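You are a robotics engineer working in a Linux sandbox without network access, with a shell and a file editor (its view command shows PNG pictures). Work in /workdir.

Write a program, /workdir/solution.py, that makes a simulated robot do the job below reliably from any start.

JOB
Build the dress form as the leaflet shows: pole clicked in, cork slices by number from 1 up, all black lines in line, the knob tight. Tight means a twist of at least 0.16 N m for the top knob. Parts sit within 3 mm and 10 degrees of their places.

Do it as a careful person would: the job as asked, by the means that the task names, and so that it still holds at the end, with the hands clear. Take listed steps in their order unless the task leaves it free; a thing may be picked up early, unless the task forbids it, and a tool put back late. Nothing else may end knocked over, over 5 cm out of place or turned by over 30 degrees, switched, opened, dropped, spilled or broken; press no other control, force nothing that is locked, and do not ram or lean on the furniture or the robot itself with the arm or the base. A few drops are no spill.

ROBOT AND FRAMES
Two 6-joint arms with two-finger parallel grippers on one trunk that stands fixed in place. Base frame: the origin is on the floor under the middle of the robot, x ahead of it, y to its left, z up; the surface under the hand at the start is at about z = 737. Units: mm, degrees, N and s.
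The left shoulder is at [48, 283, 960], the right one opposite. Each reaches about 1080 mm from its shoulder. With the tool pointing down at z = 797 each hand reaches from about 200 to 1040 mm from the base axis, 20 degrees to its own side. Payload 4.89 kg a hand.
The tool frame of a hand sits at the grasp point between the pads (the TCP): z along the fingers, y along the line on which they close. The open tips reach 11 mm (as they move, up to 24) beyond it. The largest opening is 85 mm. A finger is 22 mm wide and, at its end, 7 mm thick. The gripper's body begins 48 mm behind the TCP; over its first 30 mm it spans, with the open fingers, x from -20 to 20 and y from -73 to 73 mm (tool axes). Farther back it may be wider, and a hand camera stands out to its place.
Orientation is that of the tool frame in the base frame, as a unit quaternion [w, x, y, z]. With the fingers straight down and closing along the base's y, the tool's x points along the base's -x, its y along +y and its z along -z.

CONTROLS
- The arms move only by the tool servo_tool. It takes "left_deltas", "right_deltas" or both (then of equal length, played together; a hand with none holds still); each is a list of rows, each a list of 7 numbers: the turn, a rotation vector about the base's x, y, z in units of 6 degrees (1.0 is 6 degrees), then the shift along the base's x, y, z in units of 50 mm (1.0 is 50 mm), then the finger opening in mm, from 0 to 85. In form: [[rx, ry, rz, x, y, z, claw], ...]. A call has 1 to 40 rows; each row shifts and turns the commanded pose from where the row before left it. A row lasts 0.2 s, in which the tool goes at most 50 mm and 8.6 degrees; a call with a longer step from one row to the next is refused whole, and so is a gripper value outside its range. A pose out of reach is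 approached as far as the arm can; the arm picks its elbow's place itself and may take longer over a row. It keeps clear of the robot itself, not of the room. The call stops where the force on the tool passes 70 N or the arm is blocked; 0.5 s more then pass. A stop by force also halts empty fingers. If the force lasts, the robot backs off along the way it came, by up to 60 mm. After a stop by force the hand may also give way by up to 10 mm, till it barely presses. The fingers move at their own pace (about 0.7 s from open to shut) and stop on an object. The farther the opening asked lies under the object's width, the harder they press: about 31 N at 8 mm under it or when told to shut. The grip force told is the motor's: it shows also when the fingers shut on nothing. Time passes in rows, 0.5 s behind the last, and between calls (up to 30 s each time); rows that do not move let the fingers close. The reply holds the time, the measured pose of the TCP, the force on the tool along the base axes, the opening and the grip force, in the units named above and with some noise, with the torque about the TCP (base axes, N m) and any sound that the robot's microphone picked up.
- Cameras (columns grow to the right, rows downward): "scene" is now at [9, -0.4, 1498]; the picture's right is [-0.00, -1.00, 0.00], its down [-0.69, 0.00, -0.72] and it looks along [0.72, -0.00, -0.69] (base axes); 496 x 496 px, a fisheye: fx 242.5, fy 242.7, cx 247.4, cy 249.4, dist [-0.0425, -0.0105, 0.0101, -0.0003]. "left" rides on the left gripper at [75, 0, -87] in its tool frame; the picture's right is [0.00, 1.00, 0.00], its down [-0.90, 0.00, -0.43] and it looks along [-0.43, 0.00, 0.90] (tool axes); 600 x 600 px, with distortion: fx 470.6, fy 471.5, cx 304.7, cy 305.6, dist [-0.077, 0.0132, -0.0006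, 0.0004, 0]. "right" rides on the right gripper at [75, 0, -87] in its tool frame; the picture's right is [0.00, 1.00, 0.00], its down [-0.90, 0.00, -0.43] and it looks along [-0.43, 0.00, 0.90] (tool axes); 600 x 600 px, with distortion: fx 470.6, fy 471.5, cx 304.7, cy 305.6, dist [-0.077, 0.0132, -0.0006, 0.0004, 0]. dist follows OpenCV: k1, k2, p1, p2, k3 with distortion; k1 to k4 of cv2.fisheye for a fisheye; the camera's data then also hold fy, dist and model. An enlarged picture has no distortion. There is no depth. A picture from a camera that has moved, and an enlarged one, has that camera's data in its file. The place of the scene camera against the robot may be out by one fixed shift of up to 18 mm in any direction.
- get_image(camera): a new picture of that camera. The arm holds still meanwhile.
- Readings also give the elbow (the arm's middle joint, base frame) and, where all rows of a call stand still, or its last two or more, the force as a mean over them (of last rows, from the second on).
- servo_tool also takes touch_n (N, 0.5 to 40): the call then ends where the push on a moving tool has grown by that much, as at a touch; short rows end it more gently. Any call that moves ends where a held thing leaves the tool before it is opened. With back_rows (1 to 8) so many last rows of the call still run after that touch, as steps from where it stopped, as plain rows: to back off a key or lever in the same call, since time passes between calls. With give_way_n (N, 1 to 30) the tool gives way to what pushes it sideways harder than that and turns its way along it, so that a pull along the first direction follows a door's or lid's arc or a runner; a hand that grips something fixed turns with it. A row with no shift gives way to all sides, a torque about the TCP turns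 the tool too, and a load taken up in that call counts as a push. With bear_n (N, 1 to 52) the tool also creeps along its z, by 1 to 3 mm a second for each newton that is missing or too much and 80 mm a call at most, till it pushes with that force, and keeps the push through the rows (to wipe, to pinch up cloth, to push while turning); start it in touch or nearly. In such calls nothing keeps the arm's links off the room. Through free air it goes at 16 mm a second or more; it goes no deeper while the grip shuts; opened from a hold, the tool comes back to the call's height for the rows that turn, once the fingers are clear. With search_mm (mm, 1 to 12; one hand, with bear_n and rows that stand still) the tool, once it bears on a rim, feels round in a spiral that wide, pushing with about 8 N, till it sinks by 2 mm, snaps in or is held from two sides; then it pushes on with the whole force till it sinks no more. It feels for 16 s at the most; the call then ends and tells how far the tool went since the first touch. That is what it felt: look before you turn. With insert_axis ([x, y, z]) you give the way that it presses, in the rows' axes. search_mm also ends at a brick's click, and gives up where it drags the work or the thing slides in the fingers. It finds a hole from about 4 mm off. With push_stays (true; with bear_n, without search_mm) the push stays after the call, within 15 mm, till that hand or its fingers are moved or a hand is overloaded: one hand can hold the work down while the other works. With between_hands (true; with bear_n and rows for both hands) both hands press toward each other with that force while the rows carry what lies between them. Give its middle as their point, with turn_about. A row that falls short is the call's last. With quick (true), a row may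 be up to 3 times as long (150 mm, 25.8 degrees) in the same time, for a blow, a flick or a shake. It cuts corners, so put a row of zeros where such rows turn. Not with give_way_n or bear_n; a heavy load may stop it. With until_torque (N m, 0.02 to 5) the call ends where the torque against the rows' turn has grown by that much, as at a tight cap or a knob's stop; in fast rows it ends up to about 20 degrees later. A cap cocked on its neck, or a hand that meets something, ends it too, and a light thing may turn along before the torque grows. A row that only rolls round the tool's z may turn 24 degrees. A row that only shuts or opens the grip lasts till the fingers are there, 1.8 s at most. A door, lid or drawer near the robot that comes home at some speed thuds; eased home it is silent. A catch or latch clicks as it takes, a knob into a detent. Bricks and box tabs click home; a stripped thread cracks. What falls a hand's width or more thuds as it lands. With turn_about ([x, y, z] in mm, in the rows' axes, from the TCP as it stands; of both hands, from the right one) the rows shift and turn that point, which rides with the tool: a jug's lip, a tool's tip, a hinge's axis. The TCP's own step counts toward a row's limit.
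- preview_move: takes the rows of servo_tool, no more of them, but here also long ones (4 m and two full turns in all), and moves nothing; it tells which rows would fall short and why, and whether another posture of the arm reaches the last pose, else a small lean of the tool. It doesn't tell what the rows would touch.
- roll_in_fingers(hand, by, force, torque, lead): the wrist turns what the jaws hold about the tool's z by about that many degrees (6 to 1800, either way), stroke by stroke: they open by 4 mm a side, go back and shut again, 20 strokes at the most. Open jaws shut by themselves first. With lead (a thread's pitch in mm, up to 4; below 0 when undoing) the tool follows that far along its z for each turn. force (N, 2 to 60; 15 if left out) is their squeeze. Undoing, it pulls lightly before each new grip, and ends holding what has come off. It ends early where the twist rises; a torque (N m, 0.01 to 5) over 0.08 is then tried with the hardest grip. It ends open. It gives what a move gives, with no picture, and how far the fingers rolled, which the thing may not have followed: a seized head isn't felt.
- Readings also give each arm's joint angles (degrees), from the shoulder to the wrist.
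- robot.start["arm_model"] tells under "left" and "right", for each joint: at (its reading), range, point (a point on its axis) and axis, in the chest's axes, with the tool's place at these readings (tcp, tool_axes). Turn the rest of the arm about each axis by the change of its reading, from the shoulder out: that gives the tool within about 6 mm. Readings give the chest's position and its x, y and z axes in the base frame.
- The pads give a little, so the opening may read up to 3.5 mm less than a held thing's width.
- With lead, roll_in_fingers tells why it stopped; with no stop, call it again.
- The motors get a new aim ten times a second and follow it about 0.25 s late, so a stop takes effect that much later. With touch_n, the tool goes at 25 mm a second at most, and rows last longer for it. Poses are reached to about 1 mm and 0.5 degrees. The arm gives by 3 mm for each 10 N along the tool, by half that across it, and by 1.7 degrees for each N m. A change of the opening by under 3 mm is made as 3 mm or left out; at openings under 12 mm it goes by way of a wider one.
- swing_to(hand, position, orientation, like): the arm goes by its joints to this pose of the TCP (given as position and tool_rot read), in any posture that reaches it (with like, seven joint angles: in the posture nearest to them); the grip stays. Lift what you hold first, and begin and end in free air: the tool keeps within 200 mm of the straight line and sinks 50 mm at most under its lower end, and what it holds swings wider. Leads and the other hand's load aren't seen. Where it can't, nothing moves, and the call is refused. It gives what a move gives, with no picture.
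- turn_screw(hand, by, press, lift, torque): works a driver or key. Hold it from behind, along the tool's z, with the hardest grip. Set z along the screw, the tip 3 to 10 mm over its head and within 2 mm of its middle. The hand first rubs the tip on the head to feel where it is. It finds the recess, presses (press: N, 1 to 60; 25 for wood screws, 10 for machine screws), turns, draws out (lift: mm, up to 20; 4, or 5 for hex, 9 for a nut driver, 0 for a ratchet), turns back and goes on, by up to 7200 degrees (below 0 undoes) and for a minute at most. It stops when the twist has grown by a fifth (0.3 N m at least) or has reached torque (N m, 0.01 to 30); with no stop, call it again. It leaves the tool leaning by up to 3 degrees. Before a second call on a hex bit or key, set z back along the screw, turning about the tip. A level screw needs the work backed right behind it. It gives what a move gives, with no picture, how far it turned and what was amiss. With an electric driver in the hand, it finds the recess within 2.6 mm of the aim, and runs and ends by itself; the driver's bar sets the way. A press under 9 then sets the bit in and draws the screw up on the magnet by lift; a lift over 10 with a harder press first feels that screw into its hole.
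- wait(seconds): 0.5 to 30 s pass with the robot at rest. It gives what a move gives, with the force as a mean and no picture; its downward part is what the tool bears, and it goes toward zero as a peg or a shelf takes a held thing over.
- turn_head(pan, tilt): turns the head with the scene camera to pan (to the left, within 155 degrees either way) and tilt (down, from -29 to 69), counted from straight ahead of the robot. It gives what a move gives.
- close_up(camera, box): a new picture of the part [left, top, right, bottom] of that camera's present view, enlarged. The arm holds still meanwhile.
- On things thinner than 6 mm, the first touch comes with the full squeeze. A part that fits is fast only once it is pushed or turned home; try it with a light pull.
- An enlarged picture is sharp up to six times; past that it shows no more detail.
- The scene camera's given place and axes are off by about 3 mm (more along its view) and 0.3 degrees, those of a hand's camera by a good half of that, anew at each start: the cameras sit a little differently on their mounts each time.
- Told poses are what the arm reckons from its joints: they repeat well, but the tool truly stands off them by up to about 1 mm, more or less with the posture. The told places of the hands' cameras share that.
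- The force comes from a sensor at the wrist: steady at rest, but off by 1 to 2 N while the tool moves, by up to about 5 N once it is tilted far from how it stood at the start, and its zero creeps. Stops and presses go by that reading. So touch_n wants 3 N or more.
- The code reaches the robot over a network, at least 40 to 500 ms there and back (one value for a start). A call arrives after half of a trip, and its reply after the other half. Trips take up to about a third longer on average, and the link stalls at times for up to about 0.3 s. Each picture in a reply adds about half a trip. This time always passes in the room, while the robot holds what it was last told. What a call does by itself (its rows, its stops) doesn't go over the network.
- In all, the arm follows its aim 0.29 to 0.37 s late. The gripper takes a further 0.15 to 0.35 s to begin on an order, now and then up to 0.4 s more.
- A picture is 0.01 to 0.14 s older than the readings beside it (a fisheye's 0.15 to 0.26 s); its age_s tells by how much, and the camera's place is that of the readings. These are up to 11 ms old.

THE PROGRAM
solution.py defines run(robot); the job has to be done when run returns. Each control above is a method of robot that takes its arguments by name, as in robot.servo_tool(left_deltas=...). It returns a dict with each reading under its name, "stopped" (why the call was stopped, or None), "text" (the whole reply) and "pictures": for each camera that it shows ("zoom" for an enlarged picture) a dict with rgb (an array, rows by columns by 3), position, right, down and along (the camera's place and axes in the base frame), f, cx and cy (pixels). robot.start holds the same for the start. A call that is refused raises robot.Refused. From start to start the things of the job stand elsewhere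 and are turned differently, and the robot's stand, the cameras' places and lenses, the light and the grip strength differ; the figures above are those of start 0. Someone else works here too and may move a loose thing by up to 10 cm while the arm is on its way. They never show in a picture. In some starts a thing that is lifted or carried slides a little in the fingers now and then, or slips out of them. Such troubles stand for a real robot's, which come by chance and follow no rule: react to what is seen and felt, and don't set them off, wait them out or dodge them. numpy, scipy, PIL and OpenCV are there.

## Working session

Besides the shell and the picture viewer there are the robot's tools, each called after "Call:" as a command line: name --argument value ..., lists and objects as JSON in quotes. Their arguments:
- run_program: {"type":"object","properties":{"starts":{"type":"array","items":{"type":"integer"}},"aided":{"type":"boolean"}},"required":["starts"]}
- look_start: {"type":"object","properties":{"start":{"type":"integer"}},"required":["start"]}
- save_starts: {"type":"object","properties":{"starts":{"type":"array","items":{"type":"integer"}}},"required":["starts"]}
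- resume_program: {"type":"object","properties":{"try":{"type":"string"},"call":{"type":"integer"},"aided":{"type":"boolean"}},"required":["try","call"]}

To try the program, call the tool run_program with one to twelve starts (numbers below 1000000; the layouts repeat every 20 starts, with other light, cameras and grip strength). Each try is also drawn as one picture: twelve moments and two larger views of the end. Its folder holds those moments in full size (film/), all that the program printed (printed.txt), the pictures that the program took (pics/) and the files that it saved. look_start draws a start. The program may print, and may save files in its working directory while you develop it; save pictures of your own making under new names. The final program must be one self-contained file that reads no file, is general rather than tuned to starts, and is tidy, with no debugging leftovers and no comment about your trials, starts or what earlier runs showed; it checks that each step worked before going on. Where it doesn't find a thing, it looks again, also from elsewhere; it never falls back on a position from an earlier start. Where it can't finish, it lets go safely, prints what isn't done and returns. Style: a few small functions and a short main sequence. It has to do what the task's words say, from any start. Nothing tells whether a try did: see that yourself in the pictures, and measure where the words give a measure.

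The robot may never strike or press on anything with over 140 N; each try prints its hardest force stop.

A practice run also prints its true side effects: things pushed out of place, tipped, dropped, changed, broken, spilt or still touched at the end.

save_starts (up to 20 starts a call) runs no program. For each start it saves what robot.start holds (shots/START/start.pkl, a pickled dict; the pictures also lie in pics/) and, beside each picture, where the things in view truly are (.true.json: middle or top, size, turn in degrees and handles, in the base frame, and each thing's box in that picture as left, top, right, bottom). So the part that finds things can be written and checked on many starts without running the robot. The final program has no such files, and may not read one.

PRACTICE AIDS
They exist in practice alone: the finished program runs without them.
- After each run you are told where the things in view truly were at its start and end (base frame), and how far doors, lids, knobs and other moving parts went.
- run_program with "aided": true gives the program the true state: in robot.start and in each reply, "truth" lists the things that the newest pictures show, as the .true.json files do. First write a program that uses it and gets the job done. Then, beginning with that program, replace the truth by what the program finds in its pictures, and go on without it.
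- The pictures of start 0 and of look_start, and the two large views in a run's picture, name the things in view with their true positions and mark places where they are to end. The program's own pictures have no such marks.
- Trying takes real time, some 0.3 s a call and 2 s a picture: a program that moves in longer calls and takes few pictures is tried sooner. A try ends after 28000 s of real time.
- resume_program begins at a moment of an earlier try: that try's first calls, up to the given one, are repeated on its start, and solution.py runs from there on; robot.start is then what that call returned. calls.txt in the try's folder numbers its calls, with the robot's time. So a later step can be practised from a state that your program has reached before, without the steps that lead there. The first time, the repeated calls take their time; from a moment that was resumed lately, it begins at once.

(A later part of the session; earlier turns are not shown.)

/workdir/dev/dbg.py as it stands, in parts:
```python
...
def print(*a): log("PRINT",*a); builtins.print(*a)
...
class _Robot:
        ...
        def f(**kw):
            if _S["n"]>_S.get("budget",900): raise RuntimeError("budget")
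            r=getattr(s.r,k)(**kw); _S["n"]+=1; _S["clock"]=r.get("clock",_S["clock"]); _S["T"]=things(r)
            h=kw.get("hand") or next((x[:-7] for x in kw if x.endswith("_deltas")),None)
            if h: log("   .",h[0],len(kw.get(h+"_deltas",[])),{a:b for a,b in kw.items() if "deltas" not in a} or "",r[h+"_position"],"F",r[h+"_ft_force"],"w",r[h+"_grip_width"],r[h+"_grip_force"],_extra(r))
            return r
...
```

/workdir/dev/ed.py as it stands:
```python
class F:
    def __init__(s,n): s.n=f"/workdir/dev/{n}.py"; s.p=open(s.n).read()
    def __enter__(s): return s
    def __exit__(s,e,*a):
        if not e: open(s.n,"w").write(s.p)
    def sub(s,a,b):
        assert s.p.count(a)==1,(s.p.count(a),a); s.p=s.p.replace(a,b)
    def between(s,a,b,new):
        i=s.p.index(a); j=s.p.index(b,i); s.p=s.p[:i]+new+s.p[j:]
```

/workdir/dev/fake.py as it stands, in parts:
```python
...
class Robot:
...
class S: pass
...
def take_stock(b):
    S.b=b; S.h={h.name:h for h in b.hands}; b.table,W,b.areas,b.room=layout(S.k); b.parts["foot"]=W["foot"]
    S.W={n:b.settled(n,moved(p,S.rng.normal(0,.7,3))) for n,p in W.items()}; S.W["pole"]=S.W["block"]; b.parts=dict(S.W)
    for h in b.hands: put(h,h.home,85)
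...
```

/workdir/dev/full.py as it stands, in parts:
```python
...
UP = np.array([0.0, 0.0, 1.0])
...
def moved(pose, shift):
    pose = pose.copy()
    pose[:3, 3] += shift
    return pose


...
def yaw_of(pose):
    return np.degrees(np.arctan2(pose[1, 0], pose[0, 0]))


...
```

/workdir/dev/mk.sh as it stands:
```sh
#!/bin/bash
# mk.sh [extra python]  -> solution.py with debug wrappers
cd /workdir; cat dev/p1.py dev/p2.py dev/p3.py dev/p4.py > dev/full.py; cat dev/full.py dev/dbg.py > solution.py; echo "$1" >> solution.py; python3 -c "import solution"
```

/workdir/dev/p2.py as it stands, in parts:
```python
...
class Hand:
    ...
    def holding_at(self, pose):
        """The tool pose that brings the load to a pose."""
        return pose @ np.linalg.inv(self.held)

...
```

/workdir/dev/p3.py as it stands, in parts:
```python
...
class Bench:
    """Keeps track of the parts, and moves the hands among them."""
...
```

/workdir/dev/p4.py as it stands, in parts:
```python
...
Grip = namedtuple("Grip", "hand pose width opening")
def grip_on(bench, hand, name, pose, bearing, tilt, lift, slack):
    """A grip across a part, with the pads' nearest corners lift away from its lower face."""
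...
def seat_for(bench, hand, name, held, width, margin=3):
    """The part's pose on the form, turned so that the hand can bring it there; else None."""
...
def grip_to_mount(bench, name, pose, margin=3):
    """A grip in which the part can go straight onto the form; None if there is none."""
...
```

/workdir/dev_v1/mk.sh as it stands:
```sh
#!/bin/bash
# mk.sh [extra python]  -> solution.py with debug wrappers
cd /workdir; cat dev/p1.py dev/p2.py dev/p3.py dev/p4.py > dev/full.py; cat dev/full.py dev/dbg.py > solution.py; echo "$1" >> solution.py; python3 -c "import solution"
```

```bash
cd /workdir/dev; python3 - <<'EOF'
from ed import F
with F("p4") as f:
    f.sub('''        grip = Grip(hand, hand.holding_at(moved(pose, 3 * UP)), width, width + 14)''','''        grip = Grip(hand, hand.holding_at(moved(pose, UP * (11 if name == "pole" else 3))), width, width + 14)''')
EOF
cd ..; dev/mk.sh; cat dev/f1.py; timeout 200 python3 dev/f1.py 32 24 "could not be gripped"
```

```text
import sys,signal,traceback; sys.path[:0]=["/workdir/dev"]
from fake import *
import warnings; warnings.simplefilter("ignore"); np.set_printoptions(suppress=True,legacy="1.25")
def _p(p): return f"{p[:3,3].round(0)} {Rotation.from_matrix(p[:3,:3]).as_euler('ZYX',degrees=True).round(0)}"
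T=[]; t0=time.time()
def wrap(name,o=full):
    f=getattr(o,name)
    def g(*a,**k):
        T.append(" ".join(map(str,[f"{time.time()-t0:.0f}",name]+[_p(x) if isinstance(x,np.ndarray) and x.shape==(4,4) else f"{x.name}:{x.load} {_p(x.pose)}" if isinstance(x,Hand) else f"{x.hand.name} {_p(x.pose)} w{x.width:.0f}/{x.opening:.0f}" if isinstance(x,Grip) else x for x in a if not isinstance(x,Bench)]+([_p(a[0].parts[a[1]])] if name=="shift" else []))))
        try: return f(*a,**k)
        except Trouble as t:
            T.append(f"   !! {name} {t}")
            if len(sys.argv)>3 and sys.argv[3] in str(t): raise SystemExit
            raise
        finally:
            if name=="go" and " go " in T[-1] and "!!" not in T[-1]: T.pop()
    setattr(o,name,g)
for n in "mount take set_down shift nudge".split(): wrap(n)
wrap("go",Bench)
def alarm(*a): traceback.print_stack(a[1],limit=6); raise SystemExit
signal.signal(signal.SIGALRM,alarm); signal.alarm(70)
try: print(trial(int(sys.argv[1])))
except SystemExit: pass
print("\n".join(T[-int(sys.argv[2]):]))
(False, '32 FAIL 62s rows 3441 takes 43 slip pole (90, 0); slip pole (90, 90); Trouble with the pole: the pole could not be gripped.; Stopped because the pole could not be mounted.')
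51 take pole right [ 852. -324.  771.] [-130.    0.  180.] w8/26
51 set_down right:pole [ 851. -325.  816.] [-130.    0.  180.] [0. 0. 0.]
52 shift pole [ 936. -224.  750.] [-130.   90.    0.]
52 take pole right [ 852. -325.  771.] [-130.    0.  180.] w8/26
52 set_down right:pole [ 851. -325.  816.] [-130.    0.  180.] [0. 0. 0.]
54 shift pole [ 937. -223.  750.] [-130.   90.    0.]
54 take pole right [ 852. -323.  771.] [-130.    0.  180.] w8/26
54 set_down right:pole [ 853. -323.  815.] [-130.    0.  180.] [0. 0. 0.]
55 shift pole [ 937. -223.  750.] [-130.   90.    0.]
55 take pole right [ 853. -323.  771.] [-130.    0.  180.] w8/26
55 set_down right:pole [ 852. -324.  816.] [-130.    0.  180.] [0. 0. 0.]
56 shift pole [ 936. -223.  750.] [-130.   90.    0.]
56 take pole right [ 852. -323.  771.] [-130.    0.  180.] w8/26
57 set_down right:pole [ 851. -323.  816.] [-130.    0.  180.] [0. 0. 0.]
58 shift pole [ 937. -223.  750.] [-130.   90.    0.]
58 take pole right [ 852. -323.  771.] [-130.    0.  180.] w8/26
58 set_down right:pole [ 853. -322.  816.] [-130.    0.  180.] [0. 0. 0.]
59 shift pole [ 936. -223.  750.] [-130.   90.    0.]
59 take pole right [ 852. -323.  771.] [-130.    0.  180.] w8/26
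59 set_down right:pole [ 852. -323.  816.] [-130.    0.  180.] [0. 0. 0.]
61 shift pole [ 936. -224.  750.] [-130.   90.    0.]
61 take pole right [ 852. -324.  771.] [-130.    0.  180.] w8/26
61 set_down right:pole [ 851. -324.  817.] [-130.    0.  180.] [0. 0. 0.]
   !! mount the pole could not be mounted
```

```bash
cd /workdir; cat > /tmp/t6.py <<'EOF'
import sys; sys.path[:0]=["/workdir/dev"]
from fake import *
import builtins
for k in range(20):
    S.k=k; S.rng=np.random.default_rng(0); b=Bench(Robot()); b.take_stock(); del b.parts["pole"]; out=""
    for tilt in (-35,-45):
      for bearing in (0,90):
        for h in b.hands:
            for lift in (112,82):
                g=grip_on(b,h,"pole",np.eye(4),bearing,tilt,lift,18); out+="x" if seat_for(b,h,"pole",np.linalg.inv(g.pose),g.width) is not None else "."
        out+=" "
      out+="| "
    builtins.print(k,b.parts["foot"][:2,3].round(),round(yaw_of(b.parts["foot"])),out)
EOF
python3 /tmp/t6.py
```

```text
0 [753. -31.] -82 xxxx xxxx | xxxx xxxx | 
1 [ 611. -109.] -100 xxxx xxxx | xxxx xxxx | 
2 [684.  15.] -102 xxxx xxxx | xxxx xxxx | 
3 [794. -82.] -96 xxxx xxxx | xxxx xxxx | 
4 [764.  -6.] -89 xxxx xxxx | xxxx xxxx | 
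5 [768.  45.] -85 xxxx xxxx | xxxx xxxx | 
6 [762.   7.] -91 xxxx xxxx | xxxx xxxx | 
7 [799. -70.] -99 xxxx xxxx | xxxx xxxx | 
8 [ 732. -103.] -100 xxxx xxxx | xxxx xxxx | 
9 [671.  44.] -96 xxxx xxxx | xxxx xxxx | 
10 [577. -63.] -11 xxxx xxxx | xxxx xxxx | 
11 [664.  65.] -93 xxxx xxxx | xxxx xxxx | 
12 [685. 152.] -86 xxxx xxxx | xxxx xxxx | 
13 [744.  83.] -85 xxxx xxxx | xxxx xxxx | 
14 [797.  44.] -92 xxxx xxxx | xxxx xxxx | 
15 [750.  60.] -90 xxxx xxxx | xxxx xxxx | 
16 [707.   2.] -102 xxxx xxxx | xxxx xxxx | 
17 [821.  31.] -88 xxxx xxxx | xxxx xxxx | 
18 [700.  20.] -86 xxxx xxxx | xxxx xxxx | 
19 [716. 133.] -83 xxxx xxxx | xxxx xxxx | 
```

```bash
cd /workdir/dev; python3 - <<'EOF'
from ed import F
with F("p4") as f:
    f.sub('''        return grip_to_mount(bench, name, pose, 6) is not None''','''        return grip_to_mount(bench, name, pose, 3 if name == "pole" else 6) is not None''')
EOF
cd ..; dev/mk.sh; (python3 dev/fake.py "range(20,120)" > /tmp/fake.out 2>&1 &) ; sleep 570; cat /tmp/fake.out
```

```text
53 FAIL 14s rows 2732 takes 5 slip collar (90,); Trouble with the collar: the collar could not be gripped.; Stopped because the collar could not be mounted.
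```

```bash
cd /workdir; sleep 420; cat /tmp/fake.out; timeout 120 python3 dev/f1.py 53 22 "could not be gripped" | grep -v "nudge collar$" | cut -c1-150
```

```text
53 FAIL 14s rows 2732 takes 5 slip collar (90,); Trouble with the collar: the collar could not be gripped.; Stopped because the collar could not be mounted.
(False, '53 FAIL 21s rows 2732 takes 5 slip collar (90,); Trouble with the collar: the collar could not be gripped.; Stopped because the collar could 
18 take collar right [519. 471. 777.] [-153.   45.  180.] w32/50
18 shift collar [513. 468. 766.] [27. 90.  0.]
18 take collar left [538. 481. 777.] [-153.  -45. -180.] w32/50
18 shift collar [545. 484. 766.] [ 27. -90.   0.]
18 take collar right [519. 471. 777.] [-153.   45.  180.] w32/50
19 shift collar [513. 468. 766.] [27. 90.  0.]
19 take collar left [538. 481. 777.] [-153.  -45. -180.] w32/50
19 shift collar [545. 484. 766.] [ 27. -90.   0.]
19 take collar right [519. 471. 777.] [-153.   45.  180.] w32/50
19 shift collar [513. 468. 766.] [27. 90.  0.]
19 take collar left [538. 481. 777.] [-153.  -45. -180.] w32/50
19 shift collar [545. 484. 766.] [ 27. -90.   0.]
19 take collar right [519. 471. 777.] [-153.   45.  180.] w32/50
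20 shift collar [513. 468. 766.] [27. 90.  0.]
20 take collar left [538. 481. 777.] [-153.  -45. -180.] w32/50
20 shift collar [545. 484. 766.] [ 27. -90.   0.]
20 take collar right [519. 471. 777.] [-153.   45.  180.] w32/50
20 shift collar [513. 468. 766.] [27. 90.  0.]
20 take collar left [538. 481. 777.] [-153.  -45. -180.] w32/50
21 shift collar [545. 484. 766.] [ 27. -90.   0.]
21 take collar right [519. 471. 777.] [-153.   45.  180.] w32/50
   !! mount the collar could not be mounted
```

```bash
cd /workdir; cat /tmp/fake.out | tail -40; ps aux | grep fake | head; wc -l dev/p*.py dev/full.py
```

```text
53 FAIL 14s rows 2732 takes 5 slip collar (90,); Trouble with the collar: the collar could not be gripped.; Stopped because the collar could not be mounted.
96 FAIL 21s rows 841 takes 8 slip pole (90, 0); slip pole (90, 90); slip 1 (180,); Trouble with slice 1: no room to set slice 1 down.; Stopped because slice 1 could not be mounted.
agent     5762  0.0  0.0   4320  2676 ?        S    03:21   0:00 grep fake
   367 dev/p1.py
   290 dev/p1_region.py
   179 dev/p2.py
   374 dev/p3.py
   448 dev/p4.py
  1368 dev/full.py
  3026 total
```

```bash
cd /workdir; cat dev/p1.py
```

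```text
"""Builds the dress form: pole, collar, cork slices 1 to 11, neck piece and knob.

Parts are found by fitting their outlines to the pictures. Every pose is a 4 x 4 matrix in the
base frame (mm). A part's own frame lies in the middle of its slot on its lower face, with x
along the slot, z up and the black line towards -y.
"""
from collections import namedtuple
from contextlib import contextmanager, suppress
from functools import cache
from itertools import pairwise, product

import cv2
import numpy as np
from scipy.sparse.csgraph import dijkstra
from scipy.spatial import cKDTree
from scipy.spatial.transform import Rotation

# ---------------------------------------------------------------- geometry

UP = np.array([0.0, 0.0, 1.0])


def frame(place=(0, 0, 0), yaw=0, pitch=0, roll=0):
    pose = np.eye(4)
    pose[:3, :3] = Rotation.from_euler("ZYX", [yaw, pitch, roll], degrees=True).as_matrix()
    pose[:3, 3] = place
    return pose


def moved(pose, shift):
    pose = pose.copy()
    pose[:3, 3] += shift
    return pose


def turned(pose, turn, pivot):
    change = frame(pivot)
    change[:3, :3] = Rotation.from_rotvec(turn, degrees=True).as_matrix()
    return change @ moved(pose, -pivot)


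def placed(pose, points):
    return np.asarray(points) @ pose[:3, :3].T + pose[:3, 3]


def yaw_of(pose):
    return np.degrees(np.arctan2(pose[1, 0], pose[0, 0]))


def tilt_of(pose):
    return np.degrees(np.arccos(np.clip(pose[2, 2], -1, 1)))


def wrapped(angle):
    return (angle + 180) % 360 - 180


def unit(vectors):
    return vectors / (np.linalg.norm(vectors, axis=-1, keepdims=True) + 1e-9)


def ring(z, side, front=None, back=None, power=2):
    """A level oval that reaches so far to the sides, front and back; a high power squares it."""
    angles = np.linspace(0, 2 * np.pi, 48, endpoint=False)
    c, s = np.cos(angles), np.sin(angles)
    r = (abs(c) ** power + abs(s) ** power) ** (-1 / power)
    return np.c_[side * r * c, np.where(s < 0, front or side, back or side) * r * s, np.full(48, z)]


def oblong(z, half, near, far):
    return np.array([[-half, near, z], [half, near, z], [half, far, z], [-half, far, z]], float)


def beads(polygon, gap):
    """Evenly spaced points round a closed polygon, and its direction at each of them."""
    sides = np.roll(polygon, -1, 0) - polygon
    ends = np.cumsum(np.linalg.norm(sides, axis=1))
    gap = min(gap, ends[-1] / 24)
    way = np.arange(gap / 2, ends[-1], gap)
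    i = np.searchsorted(ends, way)
    return polygon[i] + sides[i] - unit(sides[i]) * (ends[i] - way)[:, None], unit(sides[i])


# ---------------------------------------------------------------- the parts of the kit

SLICES = tuple(range(1, 12))
SLOT = 7.3, 4.3  # half length and half width
# The body's cross sections from the hips up (side, front, back); a slice lies between two.
SECTIONS = [(46, 26, 29.9), (44.9, 26.3, 31.4), (43, 25.8, 30.6), (38, 24.3, 26), (32.5, 22.3, 21.7),
            (30.9, 22, 19.9), (33.9, 24.5, 21.5), (37.4, 29.9, 22.9), (39.5, 33.6, 23.8),
            (41.8, 28.2, 23.7), (46.4, 20.8, 21.2), (27.2, 16.2, 16.7)]
# The other parts, as the arguments of their rings from the bottom up.
PROFILES = {"collar": [(0, 15.4), (1, 16), (35, 16), (36, 15)],
            "neck": [(0, 12.8), (1, 13.5), (21, 13.5), (22, 13.3)],
            "knob": [(0, 13.5), (15, 13.5), (19, 11.6), (22, 9.5), (24, 3)],
            "foot": [(0, 65), (8, 65), (17, 23), (40, 17)],
            "block": [(0, 20, 20, 20, 7.5), (30, 20, 20, 20, 7.5)],
            "pole": [(0, 7, 4, 4, 40), (249, 7, 4, 4, 40), (256, 3), (268, 3)],
            "pole end": [(0, 7, 4, 4, 40), (25, 7, 4, 4, 40)],
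            "pole top": [(0, 7, 4, 4, 40), (71, 7, 4, 4, 40), (78, 3), (90, 3)],
            "pin": [(0, 7, 4, 4, 40), (19, 3)]}
# Outlines of the printed figures, in fifths of a millimetre.
FIGURES = {
    ".": "0,16 0,1 15,1 15,16",
    "0": "21,84 7,80 0,68 0,15 7,4 21,0 35,4 42,15 42,68 35,80/21,70 25,67 25,18 21,14 16,18 16,67",
    "1": "16,83 0,71 0,61 10,63 10,1 26,1 26,83",
    "2": "12,84 2,74 0,52 16,52 17,66 21,69 26,67 26,56 23,46 2,18 0,1 42,1 42,16 19,16 42,48 "
         "43,71 32,83",
    "3": "25,84 10,81 2,74 0,59 16,59 21,70 26,63 25,56 18,52 17,40 23,37 25,30 23,15 17,16 "
         "16,32 0,31 2,8 14,0 33,3 41,14 41,36 36,46 41,54 42,69 38,79",
    "4": "16,83 0,27 0,14 24,14 25,1 41,1 41,14 45,14 45,27 41,27 41,83/24,71 25,27 14,27",
    "5": "2,82 2,40 15,40 19,47 25,46 25,17 21,15 17,18 15,31 0,31 1,11 10,2 27,0 37,6 42,18 "
         "42,45 36,57 26,61 17,57 17,68 40,68 40,82",
    "6": "20,84 7,80 1,67 0,24 2,11 8,3 21,0 35,3 42,16 42,40 34,51 16,50 16,68 24,71 28,60 "
         "41,60 41,74 34,81/21,39 26,35 26,18 22,14 16,17 16,34",
    "7": "41,83 0,83 0,69 24,69 8,27 3,1 21,1 26,30 41,68",
    "8": "20,84 5,80 0,70 0,56 5,47 0,38 0,16 7,4 21,0 35,4 41,16 41,39 36,47 41,55 41,71 35,81"
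         "/21,40 26,36 26,19 21,15 16,19 16,37/21,71 27,62 21,51 15,62",
    "9": "20,84 9,81 2,72 0,53 3,38 12,32 26,35 26,18 22,15 18,16 16,25 1,25 2,11 8,3 20,0 35,3 "
         "42,16 43,58 40,75 32,82/18,69 25,67 26,50 20,46 17,52"}
MATERIALS = {"foot": "dark", "collar": "dark", "knob": "dark", "neck": "white", "pole": "white",
             "block": "cork"}
# For each material, a mix of red, green and blue in which it stands out from boards and mat.
TINTS = {"cork": (1, 0, -1), "dark": (1, -1.6, 0.5), "white": (1, 0, 0), "metal": (0, 0, 0)}


def label(name):
    return f"slice {name}" if name in SLICES else f"the {name}"


def material(name):
    return "cork" if name in SLICES else MATERIALS.get(name, "metal")


def printed(number, z):
    """The outlines of a slice's number on both sides of its slot."""
    outlines, x = [], 0
    for figure in str(number) + "." * (number in (6, 9)):
        loops = [np.array([p.split(",") for p in loop.split()], float) / 5 + (x, -8.4)
                 for loop in FIGURES[figure].split("/")]
        outlines += [np.c_[loop, np.full(len(loop), z)] for loop in loops]
        x = loops[0][:, 0].max() + 1.1
    middle = {4: 22.5, 5: 21, 11: 17}.get(number, 23)
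    return [loop + (side * middle - (x - 1.1) / 2, 0, 0) for side in (-1, 1) for loop in outlines]


@cache
def shape(name):
    """A part's rings from the bottom up, and the outlines of its dark marks."""
    a, b = SLOT
    if name in SLICES:
        rings = [ring(0, *SECTIONS[name - 1], 2.4), ring(16, *SECTIONS[name], 2.4)]
        line = oblong(16, 1.5, rings[1][:, 1].min(), -6.2)
        return np.array(rings), [oblong(16, a, -b, b), line, *printed(name, 16)]
    rings = np.array([ring(*section) for section in PROFILES[name]])
    top = rings[-1, 0, 2]
    marks = [oblong(top, a + 1.3, -b - 1.3, b + 1.3), oblong(top - 1.4, a, -b, b)]
    if name == "foot":
        marks.append(oblong(16.7, 1.5, -48, -25))
    return rings, marks if name in ("foot", "block", "collar", "neck") else []


def body(name):
    return shape(name)[0].reshape(-1, 3)


def height(name):
    return body(name)[:, 2].max()


def middle_of(name, pose):
    return placed(pose, UP * height(name) / 2)


def radius_of(name):
    return np.linalg.norm(body(name) - UP * height(name) / 2, axis=1).max()


def overturned(name, pose):
    return pose @ frame(UP * height(name), 0, 180)


def resting(name, place, yaw, pitch=0, spin=0):
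    """The pose of a part that rests on a place: spun about its axis, tipped, then turned."""
    pose = frame(yaw=yaw, pitch=pitch) @ frame(yaw=spin)
    return moved(pose, place - np.r_[middle_of(name, pose)[:2], placed(pose, body(name))[:, 2].min()])


def ways_to_rest(name, place, fallen):
    """The poses in which a part may stand on a place, or lie there after a fall."""
    if name in SLICES or name == "foot":
        turns = product(range(0, 360, 15), [180 * fallen])
    elif fallen:
        turns = product(range(0, 360 if name == "knob" else 180, 20), [90])
    else:
        turns = product(range(0, 1 if name == "knob" else 180, 30))
    return [resting(name, place, *turn) for turn in turns]


# ---------------------------------------------------------------- fitting parts to pictures

# What a fit may change: shifts along x, y and z, then turns about them.
ANY_WAY, UPRIGHT, ON_LEVEL = (1, 1, 1, 1, 1, 1), (1, 1, 1, 0, 0, 1), (1, 1, 0, 0, 0, 1)


def score_of(fit):
    return fit[0]


def sampled(image, pixels, outside=np.nan):
    return cv2.remap(image, pixels.astype(np.float32), None, cv2.INTER_LINEAR,
                     borderValue=(np.ones(3) * outside).tolist())


def outlines_of(mask):
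    return cv2.findContours(np.uint8(mask), cv2.RETR_EXTERNAL, cv2.CHAIN_APPROX_SIMPLE)[0]


class View:
    """An undistorted picture with its camera."""

    def __init__(self, picture, camera_error=0):
        self.rgb = cv2.GaussianBlur(picture["rgb"].astype(np.float32), (0, 0), 1.0)
        self.eye, self.f = np.add(picture["position"], camera_error), picture["f"]
        lens = [[self.f, 0, picture["cx"]], [0, self.f, picture["cy"]], [0, 0, 1]]
        self.lens = np.array(lens) @ [picture["right"], picture["down"], picture["along"]]
        dy, dx = np.gradient(cv2.GaussianBlur(self.rgb, (0, 0), 1.0), axis=(0, 1))
        grain = np.dstack([(dx * dx - dy * dy).sum(2), (2 * dx * dy).sum(2)])
        self.grain = grain / (np.linalg.norm(grain, axis=2, keepdims=True) + 12) ** 0.8

    def pixels(self, points):
        q = (points - self.eye) @ self.lens.T
        return (q[..., :2] / q[..., 2:]).astype(np.float32)

    def scale(self, point):
        """Pixels to the millimetre at a point."""
        return self.f / ((point - self.eye) @ self.lens[2])

    def on_level(self, pixels, level):
        rays = np.c_[pixels, np.ones(len(pixels))] @ np.linalg.inv(self.lens).T
        return self.eye + rays * (level - self.eye[2]) / rays[:, 2:]

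    def colours(self, points):
        return sampled(self.rgb, self.pixels(points)[None], 0)[0]

    def is_lookalike(self, name, pose):
        """Whether a supposed knob is the white neck piece, or a supposed underside has a number."""
        if name in SLICES and tilt_of(pose) > 90:
            reds = self.colours(placed(pose, np.outer(np.r_[-26:-12, 12:26], (1, 0, 0))))[:, 0]
            return reds.min() < 0.7 * reds.max()
        return name == "knob" and np.median(self.colours(placed(pose, ring(12, 8)))) > 140

    def lying_pole(self, level):
        """The ends (the one at the pin last) and the width of the pole's shiny top face, or None."""
        bars = []
        for least in range(80, 250, 10):
            for outline in outlines_of(self.rgb.min(2) > least):
                spots = np.float32(self.on_level(outline[:, 0], level)[:, :2])
                middle, sides, angle = cv2.minAreaRect(spots)
                if 235 < max(sides) < 280 and min(sides) < 20 and cv2.contourArea(spots) > 1200:
                    heading = angle + 90 * (sides[1] > sides[0])
                    bars.append((frame((*middle, level), heading), max(sides), cv2.contourArea(spots)))
        if not bars:
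            return None
        middle, length, area = bars[len(bars) // 3]
        ends = [middle @ frame(yaw=half) @ frame((length / 2, 0, 0)) for half in (0, 180)]
        return np.array(sorted(ends, key=self.stub_beyond))[:, :3, 3], area / length

    def stub_beyond(self, end):
        """How clearly something narrow sticks out along the x axis of a pose."""
        left, middle, right = (self.colours(placed(end, [(x, y, -3) for x in range(5, 12)])) for y in (-8, 0, 8))
        return np.median(((middle - left) * (middle - right)).sum(1))

    def edges(self, name, pose):
        """Points on the part's visible edges, their directions, and which lie round dark marks."""
        rings, marks = shape(name)
        hull = cv2.convexHull(self.pixels(placed(pose, body(name))), returnPoints=False)[:, 0]
        loops = [body(name)[hull]]
        if (marks or name == "pin") and tilt_of(pose) < 60:
            loops += [rings[-1], *marks]
        elif name in SLICES and tilt_of(pose) > 120:
            loops += [rings[0], marks[0][::-1] - 15 * UP]
        points, ways = zip(*[beads(loop, 1.3 if i > 1 else 2) for i, loop in enumerate(loops)])
        dark = np.concatenate([np.full(len(p), i > 1) for i, p in enumerate(points)])
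        return placed(pose, np.vstack(points)), np.vstack(ways) @ pose[:3, :3].T, dark

    def slide(self, name, poses, reach):
        """Shifts each pose, level and by up to reach, to where edges and colour match best."""
        middle = middle_of(name, poses[0])
        centre, scale = self.pixels(middle), self.scale(middle)
        size = int(radius_of(name) * 1.2) + 4
        steps = np.arange(-size - reach, size + reach + 1) * scale
        grid = np.dstack(np.meshgrid(steps, steps)) + centre
        grain = sampled(cv2.GaussianBlur(self.grain, (0, 0), 1.2 * scale), grid, 0)
        tint = sampled(self.rgb, grid, self.rgb.mean((0, 1))) @ TINTS[material(name)]
        edge_matches, tint_matches = [], []
        for pose in poses:
            points, ways, _ = self.edges(name, pose)
            dx, dy = unit(self.pixels(points + ways) - self.pixels(points)).T
            at = np.int32(np.rint((self.pixels(points) - centre) / scale + size).clip(0, 2 * size))
            lines = np.zeros((2 * size + 1, 2 * size + 1, 2), np.float32)
            filled = cv2.fillPoly(lines[..., 0].copy(), [cv2.convexHull(at)], 1)
            lines[at[:, 1], at[:, 0]] = np.c_[dy * dy - dx * dx, -2 * dx * dy] / len(at) ** 0.5
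            edge_matches.append(cv2.matchTemplate(grain, lines, cv2.TM_CCORR))
            tint_matches.append(cv2.matchTemplate(np.float32(tint), filled, cv2.TM_CCOEFF_NORMED))
        found = []
        for pose, match in zip(poses, edge_matches / (np.max(edge_matches) + 1e-6) + tint_matches):
            _, best, _, (u, v) = cv2.minMaxLoc(match)
            spot, = self.on_level([grid[v + size, u + size]], middle[2])
            found.append((best, moved(pose, spot - middle)))
        return [pose for _, pose in sorted(found, key=score_of, reverse=True)]

    def misses(self, points, ways, dark, reach):
        """For each edge point: its normal, how far along that the picture's edge is, how clear."""
        pixels, scale = self.pixels(points), self.scale(points.mean(0))
        normals = unit(self.pixels(points + ways) - pixels)[:, None, ::-1] * (-1, 1)
        steps = np.linspace(-reach, reach, 31) * scale
        probes = pixels[:, None] + normals * steps[:, None]
        rise = np.nan_to_num(sampled(self.rgb, probes + normals) - sampled(self.rgb, probes - normals))
        rise = np.where(dark[:, None], rise.sum(2) / 1.7, np.linalg.norm(rise, axis=2))
        best = (rise * (1 - 0.5 * (steps / steps[-1]) ** 2)).argmax(1)[:, None]
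        top = np.take_along_axis(rise, best, 1)
        peak = np.maximum(rise - 0.6 * top, 0) * (abs(steps - steps[best]) < 3) + 1e-9
        clear = np.clip(top[:, 0] / 4 - 0.5, 0, 1)
        return normals[:, 0] / scale, peak @ steps / peak.sum(1) / scale, clear

    def refine(self, name, pose, free):
        """Pulls a pose onto the picture's edges. Gives the share of edges that fit, and the pose."""
        coarse = max(1.0, 2 / self.scale(pose[:3, 3]))
        for reach in np.geomspace(3, 0.8, 7) * coarse:
            points, ways, dark = self.edges(name, pose)
            normals, miss, clear = self.misses(points, ways, dark, reach)
            middle = points.mean(0)
            nudges = [*np.eye(3), *np.cross(np.radians(np.eye(3))[:, None], points - middle)]
            effect = np.array([((self.pixels(points + nudge) - self.pixels(points)) * normals).sum(1)
                               for nudge in nudges]).T * free
            step = np.zeros(6)
            for spread in reach * np.array([1, 0.5, 0.25, 0.2]):
                weighted = effect.T * clear / (1 + ((miss - effect @ step) / spread) ** 2) ** 2
                step = np.linalg.solve(weighted @ effect + 0.05 * reach * np.eye(6), weighted @ miss)
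            pose = moved(turned(pose, step[3:], middle), step[:3])
        points, ways, dark = self.edges(name, pose)
        normals, miss, clear = self.misses(points, ways, dark, coarse)
        if not dark.any():
            pixels = self.pixels(points)
            inward = unit(normals * ((self.pixels(middle) - pixels) * normals).sum(1, keepdims=True))
            inside, outside = sampled(self.rgb, pixels + np.multiply.outer((3, -3), inward) * self.scale(middle))
            if material(name) == "metal":
                stands_out = np.linalg.norm(inside - outside, axis=1) > 10
            else:
                stands_out = (inside - outside) @ TINTS[material(name)] > 2
            clear = clear * np.where(stands_out, 1, 0.4)
        return np.average(clear / (1 + (miss / 0.35 / coarse) ** 4), weights=1 + dark), pose

    def fit(self, name, guesses, reach, free=ANY_WAY):
        """The best fit of a part from some guesses of its pose, as a score and a pose."""
        starts = self.slide(name, guesses, reach)[:4 if name in SLICES else 24]
        best = max((self.refine(name, pose, free) for pose in starts + guesses[:1]), key=score_of)
        if name in SLICES and free is ANY_WAY and best[0] < 0.7:
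            for pose, tilt in product(starts, ((18, 0, 0), (-18, 0, 0), (0, 15, 0), (0, -15, 0))):
                start = pose @ turned(np.eye(4), tilt, 16 * UP)
                best = max(best, self.refine(name, start, free), key=score_of)
        for nudge, sign in product(np.diag([3, 3, 0, 14, 14, 0]) * free, (1, -1)):
            if best[0] < (0.85 if name in SLICES else 0.6) and nudge.any():
                start = turned(best[1], sign * nudge[3:], placed(best[1], UP * height(name)))
                best = max(best, self.refine(name, moved(start, sign * nudge[:3]), free), key=score_of)
        return best
```

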